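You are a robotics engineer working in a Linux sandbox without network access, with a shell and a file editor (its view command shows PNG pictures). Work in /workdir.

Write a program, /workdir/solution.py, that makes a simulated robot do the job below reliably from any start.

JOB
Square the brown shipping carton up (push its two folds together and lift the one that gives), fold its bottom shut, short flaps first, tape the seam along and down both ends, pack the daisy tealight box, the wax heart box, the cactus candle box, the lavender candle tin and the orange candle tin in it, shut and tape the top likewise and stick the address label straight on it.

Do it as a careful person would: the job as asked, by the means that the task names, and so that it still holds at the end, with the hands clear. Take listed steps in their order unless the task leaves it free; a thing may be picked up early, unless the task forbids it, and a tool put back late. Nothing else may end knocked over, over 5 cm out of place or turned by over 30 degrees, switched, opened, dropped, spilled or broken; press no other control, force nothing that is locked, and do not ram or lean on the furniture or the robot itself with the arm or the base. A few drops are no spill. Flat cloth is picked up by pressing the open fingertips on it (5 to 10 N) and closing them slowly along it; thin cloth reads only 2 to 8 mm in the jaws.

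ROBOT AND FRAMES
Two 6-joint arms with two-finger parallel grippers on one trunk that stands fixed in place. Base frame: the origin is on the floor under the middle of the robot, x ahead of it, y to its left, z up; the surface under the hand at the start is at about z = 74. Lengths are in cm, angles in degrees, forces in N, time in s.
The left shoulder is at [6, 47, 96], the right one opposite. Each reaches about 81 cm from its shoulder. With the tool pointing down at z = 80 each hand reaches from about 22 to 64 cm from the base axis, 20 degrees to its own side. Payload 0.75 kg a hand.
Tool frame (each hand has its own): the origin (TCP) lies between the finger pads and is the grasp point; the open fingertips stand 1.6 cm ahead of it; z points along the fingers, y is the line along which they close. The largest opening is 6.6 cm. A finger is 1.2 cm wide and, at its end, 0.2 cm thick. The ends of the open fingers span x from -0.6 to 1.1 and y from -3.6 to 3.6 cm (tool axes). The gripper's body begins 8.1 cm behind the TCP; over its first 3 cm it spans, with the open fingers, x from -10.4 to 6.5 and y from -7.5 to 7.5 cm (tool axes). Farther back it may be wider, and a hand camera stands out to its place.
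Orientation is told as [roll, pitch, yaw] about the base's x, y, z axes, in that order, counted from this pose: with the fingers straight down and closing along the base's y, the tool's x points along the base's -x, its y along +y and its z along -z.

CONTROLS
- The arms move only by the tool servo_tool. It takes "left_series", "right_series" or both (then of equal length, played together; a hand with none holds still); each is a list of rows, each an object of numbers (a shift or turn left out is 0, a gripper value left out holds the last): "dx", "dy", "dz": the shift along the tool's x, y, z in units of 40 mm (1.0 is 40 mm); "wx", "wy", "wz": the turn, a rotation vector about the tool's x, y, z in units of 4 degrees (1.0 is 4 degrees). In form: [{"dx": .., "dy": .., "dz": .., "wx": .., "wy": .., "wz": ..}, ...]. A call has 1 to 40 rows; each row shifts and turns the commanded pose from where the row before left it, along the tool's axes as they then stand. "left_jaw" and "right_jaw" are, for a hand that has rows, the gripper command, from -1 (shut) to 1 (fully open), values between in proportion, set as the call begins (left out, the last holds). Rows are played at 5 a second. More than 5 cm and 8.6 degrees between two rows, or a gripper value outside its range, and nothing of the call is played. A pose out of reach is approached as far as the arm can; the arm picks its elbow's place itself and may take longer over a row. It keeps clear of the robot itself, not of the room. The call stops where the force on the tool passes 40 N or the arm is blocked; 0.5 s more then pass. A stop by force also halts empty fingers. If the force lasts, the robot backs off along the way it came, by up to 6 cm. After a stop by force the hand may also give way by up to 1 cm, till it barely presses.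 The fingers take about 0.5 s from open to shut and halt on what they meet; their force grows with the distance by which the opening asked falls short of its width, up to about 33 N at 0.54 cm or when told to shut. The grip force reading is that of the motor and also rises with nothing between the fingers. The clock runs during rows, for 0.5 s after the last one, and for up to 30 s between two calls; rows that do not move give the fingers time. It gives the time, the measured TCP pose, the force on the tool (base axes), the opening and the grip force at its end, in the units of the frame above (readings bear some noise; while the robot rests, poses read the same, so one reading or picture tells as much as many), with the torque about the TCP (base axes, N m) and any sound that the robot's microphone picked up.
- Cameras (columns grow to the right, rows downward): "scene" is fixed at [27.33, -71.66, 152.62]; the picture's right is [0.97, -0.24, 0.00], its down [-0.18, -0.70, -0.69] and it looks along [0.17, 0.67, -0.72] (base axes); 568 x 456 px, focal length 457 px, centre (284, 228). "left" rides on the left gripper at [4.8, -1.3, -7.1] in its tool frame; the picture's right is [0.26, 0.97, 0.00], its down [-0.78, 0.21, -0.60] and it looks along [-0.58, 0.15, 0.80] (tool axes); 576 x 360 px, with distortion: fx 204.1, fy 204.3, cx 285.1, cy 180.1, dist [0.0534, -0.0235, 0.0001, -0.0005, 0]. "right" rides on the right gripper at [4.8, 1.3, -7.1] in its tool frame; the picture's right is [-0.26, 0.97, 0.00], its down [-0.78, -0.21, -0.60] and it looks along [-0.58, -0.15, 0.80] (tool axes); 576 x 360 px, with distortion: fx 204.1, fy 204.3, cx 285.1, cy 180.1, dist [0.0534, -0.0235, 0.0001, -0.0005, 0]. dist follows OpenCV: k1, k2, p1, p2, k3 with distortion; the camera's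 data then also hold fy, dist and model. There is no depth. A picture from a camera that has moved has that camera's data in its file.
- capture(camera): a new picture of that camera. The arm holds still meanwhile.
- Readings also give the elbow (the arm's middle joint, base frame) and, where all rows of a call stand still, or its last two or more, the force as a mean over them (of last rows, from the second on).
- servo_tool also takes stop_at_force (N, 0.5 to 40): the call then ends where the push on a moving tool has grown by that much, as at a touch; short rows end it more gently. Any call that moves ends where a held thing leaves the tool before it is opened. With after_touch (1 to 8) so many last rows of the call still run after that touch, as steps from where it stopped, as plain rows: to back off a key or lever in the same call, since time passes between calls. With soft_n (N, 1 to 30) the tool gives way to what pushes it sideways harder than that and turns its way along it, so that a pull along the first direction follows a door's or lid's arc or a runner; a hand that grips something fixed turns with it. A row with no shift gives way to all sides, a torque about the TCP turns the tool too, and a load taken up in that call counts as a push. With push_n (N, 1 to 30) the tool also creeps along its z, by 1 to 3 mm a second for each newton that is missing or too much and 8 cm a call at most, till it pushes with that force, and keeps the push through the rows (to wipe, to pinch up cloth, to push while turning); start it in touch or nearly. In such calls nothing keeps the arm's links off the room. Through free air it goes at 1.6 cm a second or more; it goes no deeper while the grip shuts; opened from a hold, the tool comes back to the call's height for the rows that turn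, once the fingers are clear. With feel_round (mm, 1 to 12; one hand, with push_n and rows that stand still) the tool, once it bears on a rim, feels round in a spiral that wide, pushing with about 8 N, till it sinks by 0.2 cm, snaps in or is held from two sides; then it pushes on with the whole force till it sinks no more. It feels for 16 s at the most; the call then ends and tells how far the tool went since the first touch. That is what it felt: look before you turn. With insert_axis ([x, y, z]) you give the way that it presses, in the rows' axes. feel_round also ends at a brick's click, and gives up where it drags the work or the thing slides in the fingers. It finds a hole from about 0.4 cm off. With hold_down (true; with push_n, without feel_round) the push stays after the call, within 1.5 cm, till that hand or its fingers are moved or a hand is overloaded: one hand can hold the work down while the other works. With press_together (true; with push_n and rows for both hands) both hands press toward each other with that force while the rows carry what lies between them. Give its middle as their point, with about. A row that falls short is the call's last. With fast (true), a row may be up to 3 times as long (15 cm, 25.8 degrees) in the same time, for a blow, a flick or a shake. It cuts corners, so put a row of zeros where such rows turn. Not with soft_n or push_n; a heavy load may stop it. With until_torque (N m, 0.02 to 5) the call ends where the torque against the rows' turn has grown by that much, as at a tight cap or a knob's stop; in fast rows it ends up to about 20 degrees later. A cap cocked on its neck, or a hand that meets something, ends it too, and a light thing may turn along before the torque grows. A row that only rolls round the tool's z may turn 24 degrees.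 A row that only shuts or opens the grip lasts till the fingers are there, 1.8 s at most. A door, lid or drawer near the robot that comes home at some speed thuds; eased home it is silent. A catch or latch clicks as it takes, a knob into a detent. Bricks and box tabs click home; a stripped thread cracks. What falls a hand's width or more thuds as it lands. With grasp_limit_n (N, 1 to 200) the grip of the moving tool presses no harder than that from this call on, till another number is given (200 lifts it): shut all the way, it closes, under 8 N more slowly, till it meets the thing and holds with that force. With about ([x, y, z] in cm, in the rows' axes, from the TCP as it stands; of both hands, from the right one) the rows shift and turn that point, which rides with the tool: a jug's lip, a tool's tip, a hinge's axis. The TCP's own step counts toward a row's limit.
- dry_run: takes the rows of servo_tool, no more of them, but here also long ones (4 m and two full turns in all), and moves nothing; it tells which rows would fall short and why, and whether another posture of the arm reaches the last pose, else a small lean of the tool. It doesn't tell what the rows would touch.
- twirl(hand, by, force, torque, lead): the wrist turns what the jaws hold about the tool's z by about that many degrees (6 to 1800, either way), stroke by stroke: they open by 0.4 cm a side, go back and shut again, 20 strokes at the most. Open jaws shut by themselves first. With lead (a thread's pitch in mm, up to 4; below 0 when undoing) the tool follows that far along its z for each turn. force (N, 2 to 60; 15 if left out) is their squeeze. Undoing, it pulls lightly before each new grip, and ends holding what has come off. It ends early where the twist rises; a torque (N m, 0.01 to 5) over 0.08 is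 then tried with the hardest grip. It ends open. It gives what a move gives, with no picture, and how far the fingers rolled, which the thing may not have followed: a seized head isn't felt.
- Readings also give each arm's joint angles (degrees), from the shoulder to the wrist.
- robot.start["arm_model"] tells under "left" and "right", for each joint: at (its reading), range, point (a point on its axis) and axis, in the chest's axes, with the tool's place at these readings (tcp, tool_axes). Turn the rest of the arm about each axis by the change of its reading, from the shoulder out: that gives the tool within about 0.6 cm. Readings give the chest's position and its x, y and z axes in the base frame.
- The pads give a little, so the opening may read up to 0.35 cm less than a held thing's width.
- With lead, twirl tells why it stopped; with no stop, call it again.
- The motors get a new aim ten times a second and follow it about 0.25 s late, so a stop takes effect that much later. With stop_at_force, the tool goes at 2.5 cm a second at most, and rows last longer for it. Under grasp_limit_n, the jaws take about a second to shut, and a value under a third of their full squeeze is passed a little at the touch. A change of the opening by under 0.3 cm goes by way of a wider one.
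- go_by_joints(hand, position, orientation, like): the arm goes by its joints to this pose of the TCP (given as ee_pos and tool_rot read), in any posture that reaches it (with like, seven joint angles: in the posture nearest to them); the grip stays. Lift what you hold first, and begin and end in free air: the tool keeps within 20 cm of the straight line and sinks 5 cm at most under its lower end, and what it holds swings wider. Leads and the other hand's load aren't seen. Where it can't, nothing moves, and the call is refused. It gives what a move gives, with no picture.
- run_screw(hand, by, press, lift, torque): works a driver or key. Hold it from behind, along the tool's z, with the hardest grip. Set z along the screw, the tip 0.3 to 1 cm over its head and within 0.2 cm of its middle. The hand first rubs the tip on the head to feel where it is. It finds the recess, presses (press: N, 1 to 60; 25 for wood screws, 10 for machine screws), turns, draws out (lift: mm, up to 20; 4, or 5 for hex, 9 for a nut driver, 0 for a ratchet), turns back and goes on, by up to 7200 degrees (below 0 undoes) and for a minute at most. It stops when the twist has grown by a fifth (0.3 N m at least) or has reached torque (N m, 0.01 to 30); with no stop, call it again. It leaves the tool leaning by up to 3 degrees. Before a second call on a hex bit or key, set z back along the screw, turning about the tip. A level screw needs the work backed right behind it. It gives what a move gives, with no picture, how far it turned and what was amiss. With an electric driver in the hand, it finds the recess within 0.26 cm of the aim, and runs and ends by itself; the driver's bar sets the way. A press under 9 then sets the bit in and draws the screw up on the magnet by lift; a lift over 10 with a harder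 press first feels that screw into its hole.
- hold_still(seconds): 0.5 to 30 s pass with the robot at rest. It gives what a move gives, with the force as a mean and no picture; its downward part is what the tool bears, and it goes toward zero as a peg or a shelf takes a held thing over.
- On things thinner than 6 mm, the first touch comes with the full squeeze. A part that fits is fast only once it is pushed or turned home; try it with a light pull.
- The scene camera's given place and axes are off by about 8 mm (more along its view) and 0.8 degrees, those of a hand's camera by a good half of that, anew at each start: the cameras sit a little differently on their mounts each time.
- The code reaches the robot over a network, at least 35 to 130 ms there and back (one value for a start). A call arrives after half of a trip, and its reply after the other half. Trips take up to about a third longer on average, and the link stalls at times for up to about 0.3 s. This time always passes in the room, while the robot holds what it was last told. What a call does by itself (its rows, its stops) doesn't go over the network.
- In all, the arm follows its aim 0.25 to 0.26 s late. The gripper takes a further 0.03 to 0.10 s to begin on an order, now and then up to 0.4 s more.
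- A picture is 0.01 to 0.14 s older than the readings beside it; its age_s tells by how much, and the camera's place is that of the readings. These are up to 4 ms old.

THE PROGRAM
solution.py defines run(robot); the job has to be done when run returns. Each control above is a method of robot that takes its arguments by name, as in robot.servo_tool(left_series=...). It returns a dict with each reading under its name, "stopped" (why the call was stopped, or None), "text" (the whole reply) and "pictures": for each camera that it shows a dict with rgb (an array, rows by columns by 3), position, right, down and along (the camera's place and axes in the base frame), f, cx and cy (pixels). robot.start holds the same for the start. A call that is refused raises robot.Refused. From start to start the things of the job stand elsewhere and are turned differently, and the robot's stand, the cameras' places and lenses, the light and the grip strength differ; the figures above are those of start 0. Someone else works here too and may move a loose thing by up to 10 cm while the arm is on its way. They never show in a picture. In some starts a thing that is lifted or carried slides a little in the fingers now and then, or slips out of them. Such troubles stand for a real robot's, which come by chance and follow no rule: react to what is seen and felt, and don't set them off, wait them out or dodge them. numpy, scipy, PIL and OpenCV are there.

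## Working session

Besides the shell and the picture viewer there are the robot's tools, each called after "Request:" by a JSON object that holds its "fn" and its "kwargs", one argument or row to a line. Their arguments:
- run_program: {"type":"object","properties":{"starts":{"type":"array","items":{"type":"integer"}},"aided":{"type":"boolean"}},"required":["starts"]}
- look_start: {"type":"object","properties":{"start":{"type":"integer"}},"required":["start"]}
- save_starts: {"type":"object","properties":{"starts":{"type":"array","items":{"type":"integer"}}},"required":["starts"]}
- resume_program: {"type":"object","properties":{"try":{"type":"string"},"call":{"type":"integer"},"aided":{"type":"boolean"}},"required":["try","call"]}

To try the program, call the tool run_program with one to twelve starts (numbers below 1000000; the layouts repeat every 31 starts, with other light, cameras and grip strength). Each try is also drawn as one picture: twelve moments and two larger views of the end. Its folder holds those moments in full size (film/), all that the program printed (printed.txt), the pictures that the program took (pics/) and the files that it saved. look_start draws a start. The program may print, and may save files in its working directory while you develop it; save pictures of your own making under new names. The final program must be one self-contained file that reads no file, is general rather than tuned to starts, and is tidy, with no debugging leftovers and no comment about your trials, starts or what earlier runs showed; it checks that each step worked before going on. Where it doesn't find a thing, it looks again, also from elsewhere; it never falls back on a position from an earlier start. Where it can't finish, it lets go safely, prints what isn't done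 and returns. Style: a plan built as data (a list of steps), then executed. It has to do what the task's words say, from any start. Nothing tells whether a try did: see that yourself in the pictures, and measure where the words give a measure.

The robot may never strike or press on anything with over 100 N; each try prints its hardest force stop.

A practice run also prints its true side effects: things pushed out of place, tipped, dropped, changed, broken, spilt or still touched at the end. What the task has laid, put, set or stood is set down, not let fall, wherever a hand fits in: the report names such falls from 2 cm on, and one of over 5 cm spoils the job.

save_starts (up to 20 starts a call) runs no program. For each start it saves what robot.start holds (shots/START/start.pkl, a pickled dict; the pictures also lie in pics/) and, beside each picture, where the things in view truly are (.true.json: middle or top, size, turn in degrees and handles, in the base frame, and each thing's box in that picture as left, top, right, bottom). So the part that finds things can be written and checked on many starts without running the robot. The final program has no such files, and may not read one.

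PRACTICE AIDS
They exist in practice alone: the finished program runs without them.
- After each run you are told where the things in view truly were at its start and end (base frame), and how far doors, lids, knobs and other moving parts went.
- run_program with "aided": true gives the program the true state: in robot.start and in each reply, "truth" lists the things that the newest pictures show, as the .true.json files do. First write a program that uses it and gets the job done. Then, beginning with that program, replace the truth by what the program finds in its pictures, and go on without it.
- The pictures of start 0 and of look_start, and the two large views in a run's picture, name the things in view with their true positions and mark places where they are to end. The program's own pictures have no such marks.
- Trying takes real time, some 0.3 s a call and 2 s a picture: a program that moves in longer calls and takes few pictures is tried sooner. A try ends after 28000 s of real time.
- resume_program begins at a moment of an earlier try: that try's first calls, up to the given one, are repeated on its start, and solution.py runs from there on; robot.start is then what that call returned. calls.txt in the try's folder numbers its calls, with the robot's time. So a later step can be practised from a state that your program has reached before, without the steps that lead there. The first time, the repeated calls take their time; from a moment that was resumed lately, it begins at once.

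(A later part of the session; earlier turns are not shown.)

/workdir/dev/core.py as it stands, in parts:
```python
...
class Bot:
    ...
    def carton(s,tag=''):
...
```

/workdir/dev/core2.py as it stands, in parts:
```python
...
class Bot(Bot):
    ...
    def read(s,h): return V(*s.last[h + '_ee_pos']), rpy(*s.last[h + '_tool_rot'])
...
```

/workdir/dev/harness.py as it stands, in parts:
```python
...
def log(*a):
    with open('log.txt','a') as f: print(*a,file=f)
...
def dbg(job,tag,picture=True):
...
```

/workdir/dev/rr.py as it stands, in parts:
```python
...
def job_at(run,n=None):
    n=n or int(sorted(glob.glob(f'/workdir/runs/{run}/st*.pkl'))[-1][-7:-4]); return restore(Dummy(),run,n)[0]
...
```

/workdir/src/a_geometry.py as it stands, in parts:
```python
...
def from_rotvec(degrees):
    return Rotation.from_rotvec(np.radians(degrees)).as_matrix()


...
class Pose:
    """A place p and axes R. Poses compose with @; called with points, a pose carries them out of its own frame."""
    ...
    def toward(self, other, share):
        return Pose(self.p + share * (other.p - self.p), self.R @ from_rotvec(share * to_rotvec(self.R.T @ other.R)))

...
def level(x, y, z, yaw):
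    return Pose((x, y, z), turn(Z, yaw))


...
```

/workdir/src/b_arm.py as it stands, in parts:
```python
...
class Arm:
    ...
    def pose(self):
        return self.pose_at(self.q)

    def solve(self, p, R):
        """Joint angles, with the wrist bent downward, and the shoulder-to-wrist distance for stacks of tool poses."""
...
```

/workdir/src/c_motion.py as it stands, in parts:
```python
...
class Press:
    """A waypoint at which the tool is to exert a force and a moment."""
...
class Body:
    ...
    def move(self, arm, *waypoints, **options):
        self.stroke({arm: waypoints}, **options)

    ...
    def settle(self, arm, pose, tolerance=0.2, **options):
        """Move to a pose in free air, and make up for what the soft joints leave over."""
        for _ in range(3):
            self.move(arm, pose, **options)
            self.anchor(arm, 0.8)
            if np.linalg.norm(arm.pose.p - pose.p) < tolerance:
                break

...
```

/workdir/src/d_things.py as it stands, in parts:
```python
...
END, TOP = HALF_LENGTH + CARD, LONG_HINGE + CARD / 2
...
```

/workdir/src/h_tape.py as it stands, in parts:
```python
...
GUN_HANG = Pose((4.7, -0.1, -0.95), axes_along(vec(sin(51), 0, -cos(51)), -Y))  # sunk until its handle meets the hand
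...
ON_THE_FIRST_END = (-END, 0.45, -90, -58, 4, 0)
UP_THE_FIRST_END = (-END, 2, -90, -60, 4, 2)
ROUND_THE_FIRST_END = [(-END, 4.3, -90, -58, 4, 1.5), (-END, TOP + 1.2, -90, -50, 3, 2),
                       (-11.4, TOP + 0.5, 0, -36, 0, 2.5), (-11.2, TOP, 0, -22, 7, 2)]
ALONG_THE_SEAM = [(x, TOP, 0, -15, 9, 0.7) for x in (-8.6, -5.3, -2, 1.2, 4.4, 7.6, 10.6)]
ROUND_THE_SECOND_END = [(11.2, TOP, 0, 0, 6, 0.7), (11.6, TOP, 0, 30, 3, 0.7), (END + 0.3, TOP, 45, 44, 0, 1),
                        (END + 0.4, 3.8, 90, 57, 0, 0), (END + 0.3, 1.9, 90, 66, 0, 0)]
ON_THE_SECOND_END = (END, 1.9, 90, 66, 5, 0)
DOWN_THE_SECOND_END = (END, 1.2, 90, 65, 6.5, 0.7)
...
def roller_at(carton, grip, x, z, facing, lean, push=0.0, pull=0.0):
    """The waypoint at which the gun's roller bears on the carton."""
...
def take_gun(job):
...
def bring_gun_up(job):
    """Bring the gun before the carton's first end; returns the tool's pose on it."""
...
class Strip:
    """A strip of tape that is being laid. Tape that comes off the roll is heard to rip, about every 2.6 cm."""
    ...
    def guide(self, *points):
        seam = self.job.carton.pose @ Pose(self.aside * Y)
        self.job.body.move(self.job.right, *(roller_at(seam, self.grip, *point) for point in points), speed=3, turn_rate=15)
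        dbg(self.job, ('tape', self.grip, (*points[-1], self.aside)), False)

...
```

```bash
cd /workdir && cat > dev/x91.py <<'E'
def HOOK(job):
    take_gun(job)
    strip = Strip(job, bring_gun_up(job))
    job.body.settle(job.right, roller_at(job.carton.pose, strip.grip, -END - 1.5, *ON_THE_FIRST_END[1:4]).pose, 0.3)
    strip.guide(ON_THE_FIRST_END); strip.guide(UP_THE_FIRST_END)
    P=[UP_THE_FIRST_END,*ROUND_THE_FIRST_END]
    W=[roller_at(job.carton.pose,strip.grip,*p) for p in P]
    for i,(a,b) in enumerate(zip(W,W[1:])):
        for s in (1/3,2/3,1):
            job.body.move(job.right,Press(a.pose.toward(b.pose,s),a.force+s*(b.force-a.force),a.moment+s*(b.moment-a.moment)),speed=3,turn_rate=15)
            dbg(job,('tape',strip.grip,f'{i+s:.1f} {job.body.heard}'),False)
    log('span test')
    strip.guide((-10,TOP,0,-15,9,.7)); strip.guide((-8.6,TOP,0,-15,9,.7))
    strip.guide((-8.6,TOP+1.2,0,-15,0,0),(-2.6,TOP+1.2,0,-15,0,1)); strip.guide((-2.6,TOP,0,-15,9,.7)); log(job.body.heard)
    strip.guide((-2.6,TOP+1.2,0,-15,0,0),(7.4,TOP+1.2,0,-15,0,1)); strip.guide((7.4,TOP,0,-15,9,.7)); log(job.body.heard)
    for h in (1.5,2.5,3.5,5,7): strip.guide((7.4,TOP+h,0,-15,0,0))
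    strip.guide((10,TOP+1,0,-15,0,0),(10,TOP,0,-15,9,.7)); log(job.body.heard)
    dbg(job,'end')
    raise KeyboardInterrupt
RESUME='084_start72',146
E
dev/b x91.py
```

```text
(no output)
```

Request:
{"fn": "resume_program", "kwargs": {
  "try": "084_start72",
  "call": 146,
  "aided": true
}}

```text
start 72: the program ran to its end; ended at 406 s after 41 calls; force stops 0; side effects: parcel back bottom is still touched; parcel front bottom is still touched; parcel gun is still touched; picture: runs/085_start72/film.png
truly, at the start (base frame, cm): brown shipping carton middle [49.8, -3.5, 74.2], turned -90.0 degrees; daisy tealight box middle [45.3, 27.0, 75.2], turned -87.0 degrees; brown shipping carton inside top [45.3, -3.5, 82.8], turned -90.0 degrees; wax heart box middle [37.3, 30.6, 75.3], turned -7.0 degrees; cactus candle box middle [32.7, 14.9, 76.0], turned -177.0 degrees; lavender candle tin middle [47.9, 13.5, 75.9], turned 88.0 degrees; orange candle tin middle [59.6, 30.8, 75.9], turned 119.0 degrees; address label middle [60.8, 18.0, 81.5], turned -90.0 degrees; brown shipping carton left bottom flap middle [40.8, 0.0, 74.9], turned to 0.0 degrees (shut 90.0, open 0.0); brown shipping carton front bottom flap middle [40.4, -3.5, 74.2], turned to 0.0 degrees (shut 90.0, open 0.0); brown shipping carton back bottom flap middle [40.4, -20.5, 75.2], turned to 0.0 degrees (shut 90.0, open 0.0); brown shipping carton left wall middle [49.8, 0.0, 74.9], turned to 2.0 degrees (shut 90.0, open 0.0); brown shipping carton right bottom flap middle [40.8, -24.0, 74.5], turned to -0.0 degrees (shut 90.0, open 0.0); brown shipping carton back wall middle [49.8, -20.5, 75.2], turned to 178.0 degrees (shut 90.0, open 0.0); label feeder middle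 [63.4, 18.0, 77.7], turned -90.0 degrees; brown shipping carton right wall middle [49.8, -24.0, 74.5], turned to 2.0 degrees (shut 90.0, open 0.0)
truly, at the end (base frame, cm): brown shipping carton middle [33.2, -22.7, 87.6], turned -50.0 degrees; brown shipping carton inside top [39.9, -17.2, 92.1], turned -50.0 degrees; wax heart box middle [37.3, 30.6, 75.3], turned -7.0 degrees; orange candle tin middle [59.6, 30.8, 75.9], turned 119.0 degrees; address label middle [60.8, 18.0, 81.5], turned -90.0 degrees; brown shipping carton left bottom flap middle [34.9, -11.2, 91.9], turned to 94.7 degrees (shut 90.0, open 0.0); brown shipping carton left wall middle [32.2, -7.9, 87.6], turned to 88.9 degrees (shut 90.0, open 0.0); red tape gun middle [39.3, -16.2, 106.5], turned 121.0 degrees; brown shipping carton back bottom flap middle [43.4, -14.6, 92.7], turned to 90.4 degrees (shut 90.0, open 0.0); brown shipping carton front bottom flap middle [36.5, -19.9, 92.7], turned to 90.5 degrees (shut 90.0, open 0.0); brown shipping carton back wall middle [46.8, -11.8, 87.7], turned to 91.1 degrees (shut 90.0, open 0.0); brown shipping carton right bottom flap middle [45.0, -23.3, 92.1], turned to 93.1 degrees (shut 90.0, open 0.0); brown shipping carton front top flap middle [33.4, -22.5, 78.3], turned to 3.4 degrees (shut 90.0, open 0.0); brown shipping carton right wall middle [47.7, -26.7, 87.7], turned to 88.9 degrees (shut 90.0, open 0.0); brown shipping carton right top flap middle [47.7, -26.7, 78.7], turned to -0.0 degrees (shut 90.0, open 0.0); label feeder middle [63.4, 18.0, 77.7], turned -90.0 degrees
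truly, parts that move: brown shipping carton left bottom flap turns from 90 (shut) to 0 (open) degrees: 0 at the start, 0 to 152.3 on the way, 94.7 at the end; brown shipping carton front bottom flap turns from 90 (shut) to 0 (open) degrees: 0 at the start, 0 to 90.5 on the way, 90.5 at the end; brown shipping carton back bottom flap turns from 90 (shut) to 0 (open) degrees: 0 at the start, 0 to 90.4 on the way, 90.4 at the end; brown shipping carton left wall turns from 90 (shut) to 0 (open) degrees: 2 at the start, 2 to 135 on the way, 88.9 at the end; brown shipping carton right bottom flap turns from 90 (shut) to 0 (open) degrees: -0 at the start, -0 to 154.3 on the way, 93.1 at the end; brown shipping carton back wall turns from 90 (shut) to 0 (open) degrees: 178 at the start, 45 to 178 on the way, 91.1 at the end; brown shipping carton right wall turns from 90 (shut) to 0 (open) degrees: 2 at the start, 2 to 135 on the way, 88.9 at the end; brown shipping carton left top flap turns from 90 (shut) to 0 (open) degrees: 0 at the start, 0 to 0 on the way, 0 at the end
```

```bash
cd /workdir && tail -n +8 $(ls -dt runs/*/ | head -1)log.txt | cut -c1-140
```

```text
#161 tape [-12.4   0.4 -90.  -58.    4.    0.    0. ] est [-13.3  -0.6   1.4] -59 true [-13.4  -0.4   0.6] -57 rips 1   d=[ 0.  -0.2  0.2] d
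#162 tape [-12.4   2.  -90.  -60.    4.    2.    0. ] est [-13.   -0.6   3.3] -62 true [-13.3   0.    1.8] -58 rips 0  
#163 tape 0.3 heard: rip est [-12.9  -0.5   4.7] -61 true [-13.3  -0.1   3.2] -57 rips 1  
#164 tape 0.7  est [-12.9  -0.3   5.3] -61 true [-13.4  -0.1   3.5] -56 rips 0  
#165 tape 1.0  est [-12.8  -0.4   5.9] -60 true [-13.3   0.1   4.2] -55 rips 0  
#166 tape 1.3  est [-12.8  -0.5   6.6] -58 true [-13.2  -0.2   5. ] -53 rips 0  
#167 tape 1.7  est [-12.2  -0.6   7.6] -56 true [-12.7  -0.2   6. ] -51 rips 0  
#168 tape 2.0  est [-12.   -0.6   8.4] -53 true [-12.7   0.    6.8] -49 rips 0  
#169 tape 2.3  est [-11.7  -0.9   8.1] -48 true [-12.4  -0.2   6.6] -43 rips 0  
#170 tape 2.7  est [-10.9  -1.2   7.9] -43 true [-11.8  -0.6   6.6] -39 rips 0  
#171 tape 3.0  est [-10.5  -1.5   8. ] -38 true [-11.4  -1.2   6.8] -34 rips 0  
#172 tape 3.3  est [-10.5  -1.5   7.2] -33 true [-10.8  -1.2   6.6] -31 rips 0  
#173 tape 3.7  est [-10.6  -1.3   6.9] -28 true [-10.6  -1.3   6.6] -28 rips 0  
#174 tape 4.0 heard: rip est [-10.7  -1.3   6.8] -23 true [-10.4  -1.1   6.5] -24 rips 1  
span test
#175 tape [-10.    5.2   0.  -15.    9.    0.7   0. ] est [-10.3  -1.2   6.6] -15 true [-9.7 -0.5  6.5] -16 rips 1  
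#176 tape [ -8.6   5.2   0.  -15.    9.    0.7   0. ] est [-9.  -1.1  6.5] -15 true [-8.4 -0.2  6.5] -16 rips 0  
#177 tape [ -2.6   6.4   0.  -15.    0.    1.    0. ] est [-2.3 -1.6  8.4] -16 true [-1.9 -0.9  8.2] -17 rips 0  
  TEXT 178 ['heard: snap, rip']
#178 tape [ -2.6   5.2   0.  -15.    9.    0.7   0. ] est [-3.  -1.2  6.6] -14 true [-2.5 -0.4  6.5] -15 rips 1 SNAP 
heard: snap, rip
#179 tape [  7.4   6.4   0.  -15.    0.    1.    0. ] est [ 7.7 -1.6  8.7] -16 true [ 8.1 -1.   8.5] -17 rips 0 SNAP 
#180 tape [  7.4   5.2   0.  -15.    9.    0.7   0. ] est [ 7.  -0.9  6.5] -14 true [7.6 0.1 6.5] -15 rips 1  
heard: rip
#181 tape [  7.4   6.7   0.  -15.    0.    0.    0. ] est [ 7.4 -1.9  9.2] -15 true [ 7.8 -1.   8.9] -16 rips 0  
#182 tape [  7.4   7.7   0.  -15.    0.    0.    0. ] est [ 7.3 -1.9 10. ] -15 true [ 7.7 -0.9  9.8] -16 rips 0  
#183 tape [  7.4   8.7   0.  -15.    0.    0.    0. ] est [ 7.2 -1.7 11.1] -15 true [ 7.6 -0.8 10.9] -16 rips 0  
#184 tape [  7.4  10.2   0.  -15.    0.    0.    0. ] est [ 7.  -1.7 12.3] -15 true [ 7.5 -0.9 12.3] -16 rips 0  
#185 tape [  7.4  12.2   0.  -15.    0.    0.    0. ] est [ 7.  -1.7 14. ] -15 true [ 7.3 -0.9 13.9] -16 rips 0  
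#186 tape [ 10.    5.2   0.  -15.    9.    0.7   0. ] est [ 9.4 -1.2  6.8] -14 true [ 9.6 -1.   6.4] -14 rips 1  
heard: rip
#187 end d=[-0.  -0.3  0. ] dyaw=1 tilt 90 lW 89 rW 89 B:95,93,90,90 T:?,-0,3,? lag [ 0.1 -0.2  0. ] [-0.1 -0.4  0.6]
wall 71 cpu 3
```

```bash
cd /workdir && grep -B6 -m1 "tape ready" runs/084_start75/log.txt | cut -c1-120; cat > tmp/t2.py <<'E'
exec(open('/workdir/dev/rr.py').read())
import re
for f in sorted(glob.glob('/workdir/runs/08[24]*/log.txt')):
    run=f.split('/')[-2]; t=open(f).read(); job=job_at(run); a=job.right
    for m in re.finditer(r'carton 0 \[([^\]]*)\] (\d+).*\n   in hand \[([^\]]*)\]',t):
        top='next 21' in t[:m.start()]
        P=level(*map(float,m[1].split()),74+(5.2 if top else 13.6),int(m[2])); x=np.array(m[3].split(),float); grip=GUN_HANG @ Pose(x[:3], from_rotvec(x[3:]))
        pts=[ON_THE_FIRST_END,UP_THE_FIRST_END,*ROUND_THE_FIRST_END,*ALONG_THE_SEAM,*ROUND_THE_SECOND_END,ON_THE_SECOND_END,DOWN_THE_SECOND_END]
        W=[roller_at(P,grip,*p).pose for p in pts]; W=[u.toward(v,s) for u,v in zip(W,W[1:]) for s in (0,.25,.5,.75)]
        q,st=a.solve(np.array([w.p for w in W]),np.array([w.R for w in W]))
        print(run[9:],'bt'[top],P.p[:2],m[2],x[4].round(),'st',st.max().round(1),st.argmax()/4,'max',q.max(0).round().astype(int),q.argmax(0)[[2,4]]/4,'min',q.min(0).round().astype(int))
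E
python3 tmp/t2.py
```

```text
   find tape g [ 43.8 -55.2] 7 [0.11 0.08 0.49] 0.97 1.0
#154 hang [-0.6  0.4 -0.9] [-0. -6. -1.] 30.6
#155 hang [-0.8  0.4 -0.9] [ 0. -2. -0.] 13.5
#156 hang [-0.8  0.3 -0.9] [ 0. -2. -0.] 32.3
   carton 0 [ 39.9 -17.2] 125 0 [90. 90. 88. 90.] 0.14 0.93
   in hand [-0.35 -0.04 -0.09 -0.08 -0.98 -0.06]
#163 tape ready est [-15.   -0.6   0.3] -58 true [-14.3  -0.9   0.3] -58 rips 0   d=[-0.1 -0.7  0. ] dyaw=2
55 b [ 39.5 -17.1] 130 -3.0 st 55.5 17.0 max [ 94  45 100  70  91  36] [12. 17.] min [-14  -7  59 -73  42 -45]
55 t [ 40.5 -16.7] 130 3.0 st 57.0 17.0 max [ 92  57 106  66  94  42] [12. 18.] min [-13  -1  51 -70  37 -48]
55 t [ 40.4 -16.7] 129 -4.0 st 55.5 17.0 max [ 92  54 111  71  88  48] [11.75 18.  ] min [-14  -3  58 -74  26 -54]
56 b [ 39.9 -17.1] 130 -1.0 st 56.9 17.0 max [94 49 98 69 94 35] [11.75 17.  ] min [-13  -6  51 -72  44 -45]
56 t [ 40.4 -16.6] 128 -3.0 st 57.5 17.0 max [ 92  59 111  72  91  48] [11. 18.] min [-14  -3  48 -73  26 -57]
57 b [ 40.  -17.5] 131 -2.0 st 55.4 17.0 max [94 45 99 69 91 35] [12. 17.] min [-13  -7  59 -73  44 -44]
57 t [ 40.5 -16.9] 129 -2.0 st 56.4 17.0 max [ 92  56 110  71  90  47] [11.75 18.  ] min [-14  -3  54 -73  28 -54]
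58 t [ 40.3 -17.1] 129 -1.0 st 55.9 17.0 max [ 92  54 110  69  90  46] [12. 18.] min [-14  -3  57 -72  30 -52]
59 b [ 39.7 -17.6] 128 -4.0 st 55.5 17.0 max [ 93  45 103  71  91  39] [11.5 17. ] min [-16  -9  59 -73  38 -50]
59 t [ 40.3 -17.1] 130 -6.0 st 53.6 17.0 max [ 93  51 115  73  85  52] [12. 18.] min [-14  -5  67 -75  22 -58]
61 b [ 39.7 -16.9] 127 -1.0 st 57.9 17.0 max [92 52 99 69 96 36] [11.25 17.  ] min [-16  -7  46 -72  43 -48]
61 t [ 40.  -16.8] 128 -1.0 st 56.4 17.0 max [ 93  56 112  70  92  48] [11.5 18. ] min [-15  -4  54 -72  28 -56]
62 b [ 39.7 -17.4] 129 -0.0 st 56.7 17.0 max [93 48 98 68 95 34] [12. 17.] min [-15  -7  53 -72  46 -44]
62 t [ 40.  -16.9] 129 -0.0 st 56.2 17.0 max [ 93  55 110  69  92  46] [11.75 18.  ] min [-14  -3  55 -71  31 -53]
65 b [ 40.1 -16.6] 130 -1.0 st 57.2 17.0 max [93 49 96 69 94 34] [11.75 17.  ] min [-13  -5  50 -72  45 -44]
71 b [ 39.3 -17.2] 132 -1.0 st 54.9 2.0 max [95 46 99 68 92 35] [12. 18.] min [-13  -8  61 -72  45 -44]
71 t [ 40.3 -16.9] 128 -2.0 st 56.5 17.0 max [ 92  56 111  70  91  48] [11.5 18. ] min [-15  -3  54 -72  28 -55]
72 b [ 39.7 -17.4] 129 -3.0 st 56.6 17.0 max [93 48 99 70 93 36] [11.5 17. ] min [-14  -7  53 -73  42 -46]
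72 b [ 39.6 -17.4] 129 -3.0 st 56.4 17.0 max [ 93  47 100  70  92  37] [11.5 17. ] min [-14  -7  54 -73  41 -47]
72 b [ 39.7 -17.4] 129 -2.0 st 56.7 17.0 max [93 48 99 69 93 36] [11.5 17. ] min [-14  -7  53 -73  43 -46]
72 t [ 40.5 -17. ] 130 -2.0 st 55.8 17.0 max [ 93  54 110  70  89  47] [12. 18.] min [-13  -2  57 -73  29 -53]
75 b [ 39.9 -17.2] 125 -1.0 st 59.9 17.0 max [90 61 97 70 99 36] [10.5 17. ] min [-15  -5  28 -73  44 -48]
75 b [ 39.9 -17.2] 128 0.0 st 58.2 17.0 max [92 53 96 69 96 34] [11.5 17. ] min [-14  -4  43 -72  45 -45]
75 t [ 39.3 -17.3] 130 -0.0 st 56.2 17.0 max [ 93  55 110  69  91  46] [11.75 18.  ] min [-13  -3  55 -71  31 -53]
82 b [ 40.8 -17.1] 130 -4.0 st 55.7 17.0 max [92 46 98 71 89 35] [12. 17.] min [-13  -5  58 -74  41 -44]
82 t [ 40.4 -16.9] 129 -5.0 st 55.3 17.0 max [ 92  53 112  73  86  50] [11.75 18.  ] min [-14  -3  60 -75  23 -56]
82 t [ 40.4 -16.9] 129 -3.0 st 55.7 17.0 max [ 92  54 111  71  88  48] [11.75 18.  ] min [-14  -2  58 -74  26 -54]
83 b [ 40.3 -16.9] 130 1.0 st 56.7 17.0 max [93 48 96 67 95 33] [12. 17.] min [-14  -6  52 -71  49 -42]
83 t [ 39.5 -17.2] 130 -1.0 st 55.2 17.0 max [ 94  53 112  68  91  47] [12. 18.] min [-15  -5  60 -71  31 -53]
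85 b [ 40.1 -17.3] 131 2.0 st 56.9 2.0 max [93 50 93 66 95 31] [12. 17.] min [-13  -4  51 -71  51 -39]
```

```bash
cd /workdir && wc -l src/*.py && ls runs | tail -20
```

```text
   152 src/a_geometry.py
   132 src/b_arm.py
   272 src/c_motion.py
   189 src/d_things.py
   260 src/e_vision.py
   198 src/f_job.py
   429 src/g_carton.py
   259 src/h_tape.py
   331 src/i_goods.py
   147 src/j_plan.py
  2369 total
081_start52
081_start53
082_start54
082_start55
082_start56
082_start57
082_start58
082_start59
082_start60
082_start61
083_start54
084_start62
084_start65
084_start71
084_start72
084_start75
084_start82
084_start83
084_start85
085_start72
```

```bash
cd /workdir && cat src/h_tape.py
```

```text
# ---------------------------------------------------------------------------------------------------------------------
# Taping
# ---------------------------------------------------------------------------------------------------------------------

ROLLER, ROLLER_RADIUS = vec(23.55, -3.35, 0), 1.1
GUN_WEIGHT, GUN_MIDDLE = 2.8, vec(11.5, 1.5, 0)
GUN_BALLS = np.array([(x, 0, 0, 1.7) for x in (-4.5, -2, 0.5, 3, 5.5)]
                     + [(13.2 + 3 * cos(angle), 2.55 + 3 * sin(angle), 0, 3.2) for angle in range(0, 360, 45)]
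                     + [(x, y, 1.6 * side, 1.4) for side in SIDES for x, y in (ROLLER[:2], (21.5, -1.8), (19, -1.5))])
GUN_HANG = Pose((4.7, -0.1, -0.95), axes_along(vec(sin(51), 0, -cos(51)), -Y))  # sunk until its handle meets the hand
GRIP_STIFFNESS = 0.7  # N m per degree

GUN_CANT = 3.5  # sideways, so that the push on the roller keeps the handle against the hand
GUN_DRIFT = (-0.6, -1.6, -2.0)  # how far beside the seam the roller is aimed for that: first end, top, second end

# The tape's way. For each point: x and z on the carton, the way that the surface faces there, the gun's lean, and the
# forces that press the roller on and pull it along.
BEFORE_THE_FIRST_END = (-END - 2.5, 2.2, -90, -55)
ON_THE_FIRST_END = (-END, 0.45, -90, -58, 4, 0)
UP_THE_FIRST_END = (-END, 2, -90, -60, 4, 2)
ROUND_THE_FIRST_END = [(-END, 4.3, -90, -58, 4, 1.5), (-END, TOP + 1.2, -90, -50, 3, 2),
                       (-11.4, TOP + 0.5, 0, -36, 0, 2.5), (-11.2, TOP, 0, -22, 7, 2)]
ALONG_THE_SEAM = [(x, TOP, 0, -15, 9, 0.7) for x in (-8.6, -5.3, -2, 1.2, 4.4, 7.6, 10.6)]
ROUND_THE_SECOND_END = [(11.2, TOP, 0, 0, 6, 0.7), (11.6, TOP, 0, 30, 3, 0.7), (END + 0.3, TOP, 45, 44, 0, 1),
                        (END + 0.4, 3.8, 90, 57, 0, 0), (END + 0.3, 1.9, 90, 66, 0, 0)]
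ON_THE_SECOND_END = (END, 1.9, 90, 66, 5, 0)
DOWN_THE_SECOND_END = (END, 1.2, 90, 65, 6.5, 0.7)
SECOND_TRIES = ((1.5, 0), (2, -1.3), (2, 1.3), (4, 0))  # how much harder, and how far to the side
CUTTING_LEANS = (-40, -48, -52, -56, -60)


def roller_at(carton, grip, x, z, facing, lean, push=0.0, pull=0.0):
    """The waypoint at which the gun's roller bears on the carton."""
    outward, onward = carton.R @ turn(Y, facing)[:, 2], carton.R @ turn(Y, facing)[:, 0]
    axes = carton.R @ turn(Y, lean) @ turn(X, -GUN_CANT) @ np.c_[-Z, -X, Y]
    gun = Pose(carton(x, np.interp(facing, (-90, 0, 90), GUN_DRIFT), z) + ROLLER_RADIUS * outward - axes @ ROLLER, axes)
    tool, force = gun @ grip, pull * onward - push * outward
    moment = np.cross(gun(ROLLER) - tool.p, force) / 100
    return Press(Pose(tool.p, turn(axes[:, 2], moment @ axes[:, 2] / GRIP_STIFFNESS) @ tool.R), force + GUN_WEIGHT * Z,
                 moment + np.cross(gun(GUN_MIDDLE) - tool.p, GUN_WEIGHT * Z) / 100)


def way_to_handle(gun, tilt, swing):
    """Tool poses from above the lying gun down to its handle. Going up, they tilt so that the gun stays about level."""
    return [gun.pose @ Pose((4.5, 0, height - 0.7), turn(Z, swing) @ turn(Y, -tilt - 1.7 * height) @ turn(X, 180))
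            for height in (10, 4, 0)]


def take_gun(job):
    body, right, gun = job.body, job.right, job.gun

    def merit(slant):
        places, attitudes = map(np.array, zip(*((pose.p, pose.R) for pose in way_to_handle(gun, *slant))))
        ease = body.ease(right, places, attitudes, job.obstacles(gun, TABLE_TOP), 5)[0]
        return min(ease.min(), 0.8) + min(slant[0] / 50, slant[0] / 15 - 0.4) - abs(slant[1]) / 25

    slant = max(lattice(range(-10, 36, 5), range(-15, 16, 5)), key=merit)
    log('   gun tilt', slant, round(merit(slant) - slant[0] / 50 + abs(slant[1]) / 25, 1))
    hover_over(job, right, gun, way_to_handle(gun, *slant)[0], 5)
    above, near, grasp = way = way_to_handle(gun, *slant)
    body.settle(right, near)
    job.confirm(gun, right)
    body.settle(right, grasp, 0.3)
    body.set_jaws(right, 0, 0.6)
    if not 1.7 < body.width(right) < 2.7:
        body.set_jaws(right, 5)
        raise Trouble("the hand has missed the tape gun's handle")
    job.held[right] = gun
    job.homes.setdefault(gun, way)
    right.load = np.c_[GUN_HANG.local(GUN_BALLS[:, :3]), GUN_BALLS[:, 3]]
    body.move(right, near, above)
    dbg(job, ('hang',), False)
    for limit in (14, 200):  # a light grip lets the gun sink until its handle rests against the hand
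        body.set_jaws(right, 0, 1, grasp_limit_n=limit)
        dbg(job, ('hang',), False)
    right.opening = body.width(right)
    body.anchor(right)


def gun_in_hand(job, views):
    """The tool's pose on the gun, if the pictures show it hanging as it should."""
    tool = job.body.tool(job.right)

    def grip(x):
        return GUN_HANG @ Pose(x[:3], from_rotvec(x[3:]))

    def model(x):
        return [(placed(blocks, tool @ grip(x).inverse()), paint) for blocks, paint in job.gun.parts]

    x = refine([view.past(job.carton.blocks()) for view in views], model, (0.4, 0.1, 0.4, 1, 5, 1), (1.5, 1, 0.6, 0.4))[0]
    log('   in hand', x)
    return grip(x) if abs(x[4]) < 9 else None


def bring_gun_up(job):
    """Bring the gun before the carton's first end; returns the tool's pose on it."""
    body, right = job.body, job.right
    body.travel(right, roller_at(job.carton.pose, GUN_HANG, *BEFORE_THE_FIRST_END).pose, job.obstacles())
    views = job.look(job.left, right)
    job.carton = find_carton(views, job.carton) or job.carton
    if grip := gun_in_hand(job, views):
        return grip
    raise Trouble("the tape gun sits askew in the hand")


class Strip:
    """A strip of tape that is being laid. Tape that comes off the roll is heard to rip, about every 2.6 cm."""

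    def __init__(self, job, grip):
        self.job, self.grip, self.point = job, grip, BEFORE_THE_FIRST_END
        self.harder = self.aside = 0.0

    def guide(self, *points):
        seam = self.job.carton.pose @ Pose(self.aside * Y)
        self.job.body.move(self.job.right, *(roller_at(seam, self.grip, *point) for point in points), speed=3, turn_rate=15)
        dbg(self.job, ('tape', self.grip, (*points[-1], self.aside)), False)

    def roll(self, *points):
        """Tells whether tape has come off the roll on the way. It may part only at the very ends of the strip."""
        body, right, roller = self.job.body, self.job.right, self.grip.local(ROLLER)
        self.guide(*((*place, push + self.harder * (push > 3), pull) for *place, push, pull in points))
        if "snap" in body.heard and points[-1][1] > 2.5:
            raise Trouble("the tape has parted")
        if np.linalg.norm(body.tool(right)(roller) - right.pose(roller)) > 3.2:
            raise Trouble("the tape gun has not followed the carton")
        self.point = points[-1]
        return "rip" in body.heard

    def stick(self, point):
        """Roll to a point; if the tape does not take, lift the roller and set it down again. Tells whether it took."""
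        if self.roll(point):
            return True
        (x, z, facing, lean, push, pull), aimed = point, self.aside
        for harder, aside in SECOND_TRIES:
            self.harder, self.aside, z = harder, aimed + aside, z + 0.3 * abs(sin(facing))
            if self.roll((x + sin(facing), z + cos(facing), facing, lean, 0, pull), (x, z, facing, lean, push, pull)):
                return True
        return False

    def run(self, points):
        if not all(map(self.stick, points)):
            raise Trouble("the tape does not take on the seam")

    def cut(self):
        """Tip the gun back until its blade parts the tape."""
        x, z, facing, *_ = self.point
        for push, lean in itertools.product((4.5, 7), CUTTING_LEANS):
            if "snap" in self.job.body.heard:
                return
            self.guide((x, z, facing, facing + lean, push + self.harder / 2, 1))
        raise Trouble("the blade does not cut the tape")

    def finish(self):
        """Cut the tape, if the gun has got past the first corner, and lift the gun clear of the carton."""
        body, (x, z, facing, *_) = self.job.body, self.point
        if body.width(self.job.right) < 1:
            return
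        if x < 1 - END:
            x, facing = -END, -90
        else:
            self.cut()
        out = x + 2 * sin(facing)
        way = [(out, z + 0.5 + 2 * cos(facing), facing, max(facing - 52, -55)), (out, 9, facing, 20 * sin(facing))]
        body.move(self.job.right, *(roller_at(self.job.carton.pose, self.grip, *point) for point in way))
        body.anchor(self.job.right)


def hold_beside_seam(job):
    """Shift the left hand out of the gun's way, to hold the carton down beside the seam."""
    body, left, pose = job.body, job.left, job.carton.pose
    gun_lane = Block(pose @ Pose((10, 6, 30)), (40, 10, 24))
    spot = pose(4, -6.3, TOP)
    ease, q = body.ease(left, touching(spot + 1.5 * Z, Z, ATTITUDES), ATTITUDES, job.obstacles() + [gun_lane], SHUT)
    axes = ATTITUDES[(np.minimum(ease, 1) - np.abs(q - left.q).max(1) / 150).argmax()]
    log('   beside', ease.max().round(1), angle_between(axes, left.pose.R).round())
    body.move(left, left.pose.shifted(2.5 * Z))
    body.anchor(left)
    body.set_jaws(left, SHUT)
    body.settle(left, touch(spot + 1.5 * Z, Z, axes).pose, 0.4)
    body.move(left, touch(spot, Z, axes), touch(spot, Z, axes, 13), speed=2)


def tape_seam(job):
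    """One strip of tape: up the first end, along the seam, down the second end, and cut."""
    take_gun(job)
    strip = Strip(job, bring_gun_up(job))
    try:
        job.body.settle(job.right, roller_at(job.carton.pose, strip.grip, -END - 1.5, *ON_THE_FIRST_END[1:4]).pose, 0.3)
        dbg(job, ('tape', strip.grip, 'ready'))
        if not strip.stick(ON_THE_FIRST_END):
            raise Trouble("the tape does not take on the end wall")
        strip.roll(UP_THE_FIRST_END)
        strip.roll(*ROUND_THE_FIRST_END)
        strip.harder = 0
        strip.run(ALONG_THE_SEAM[:3])
        hold_beside_seam(job)
        strip.run(ALONG_THE_SEAM[3:])
        strip.roll(*ROUND_THE_SECOND_END)
        strip.stick(ON_THE_SECOND_END)
        strip.roll(DOWN_THE_SECOND_END)
        dbg(job, 'far wall')
    finally:
        strip.finish()
        job.body.move(job.left, job.left.pose.shifted(8 * Z))
        job.body.anchor(job.left)


def put_back(job, arm):
    """Set what a hand holds down where it was picked up."""
    way = job.homes[job.held[arm]]
    job.body.travel(arm, way[0], job.obstacles())
    job.body.move(arm, *way[1:], speed=4)
    release(job, arm, *way[-2::-1])


def return_gun(job):
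    """Lay the gun down where it lay at first, also if it has been lost on the way."""
    for _ in range(3):
        if job.right in job.held:
            put_back(job, job.right)
        job.find(job.gun, job.look(job.right))
        if np.linalg.norm(way_to_handle(job.gun, 0, 0)[-1].p - job.homes[job.gun][-1].p) < 3:
            return
        take_gun(job)
    raise Trouble("the tape gun does not stay in its place")


TAPE_ENDS = [(lattice((side * END,), (0,), (3.8, 3, 2.2, 1.4)), side * X) for side in SIDES]  # points and normal
TAPE_SEAM = [(lattice(side * np.linspace(1, 11, 6), (0,), (TOP,)), Z) for side in SIDES]


def taped(views, carton, points, normal):
    """For points on the line of the seam, whether some view shows another colour there than on either side."""
    strips = carton(points[:, None] + np.outer((-1.2, 0, 1.2, -5, -4, 4, 5), Y))
    contrast = np.zeros(len(points))
    for view in views:
        if unit(carton.local(view.pose.p) - points.mean(0)) @ normal > 0.2:
            pixels = view.project(strips)
            colours = sample(view.saturation, pixels, 0) * np.exp(1j * np.radians(sample(view.hue, pixels, 0)))
            apart = np.abs(colours[:, :3].mean(1, keepdims=True) - colours[:, 3:]).min(1)
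            contrast = np.maximum(contrast, apart * ~sample(view.hidden, pixels, 0, 1).any(1))
    log('   taped', contrast) if contrast.min() < 0.06 < contrast.max() * 2 else None
    return contrast > 0.04


def check_tape(job):
    """See that the tape lies along the seam and down both ends."""
    job.carton, views = replace(job.carton, upper=CLOSED), []
    for swerve in (0, 50, 50):
        for arm in job.body.arms:
            job.face(arm, job.carton.pose(-arm.sign * END, 0, 3), 14, swerve, 2 * job.carton.pose.R @ vec(-arm.sign, 0, 1))
        views += job.look(*job.body.arms)
        job.carton = find_carton(views, job.carton) or job.carton
        if all([taped(views, job.carton.pose, *line).mean() > 0.7 for line in TAPE_ENDS + TAPE_SEAM]):
            job.carton = replace(job.carton, taped=True)
            return
    raise Trouble("the tape does not lie all along the seam and down both ends")
```

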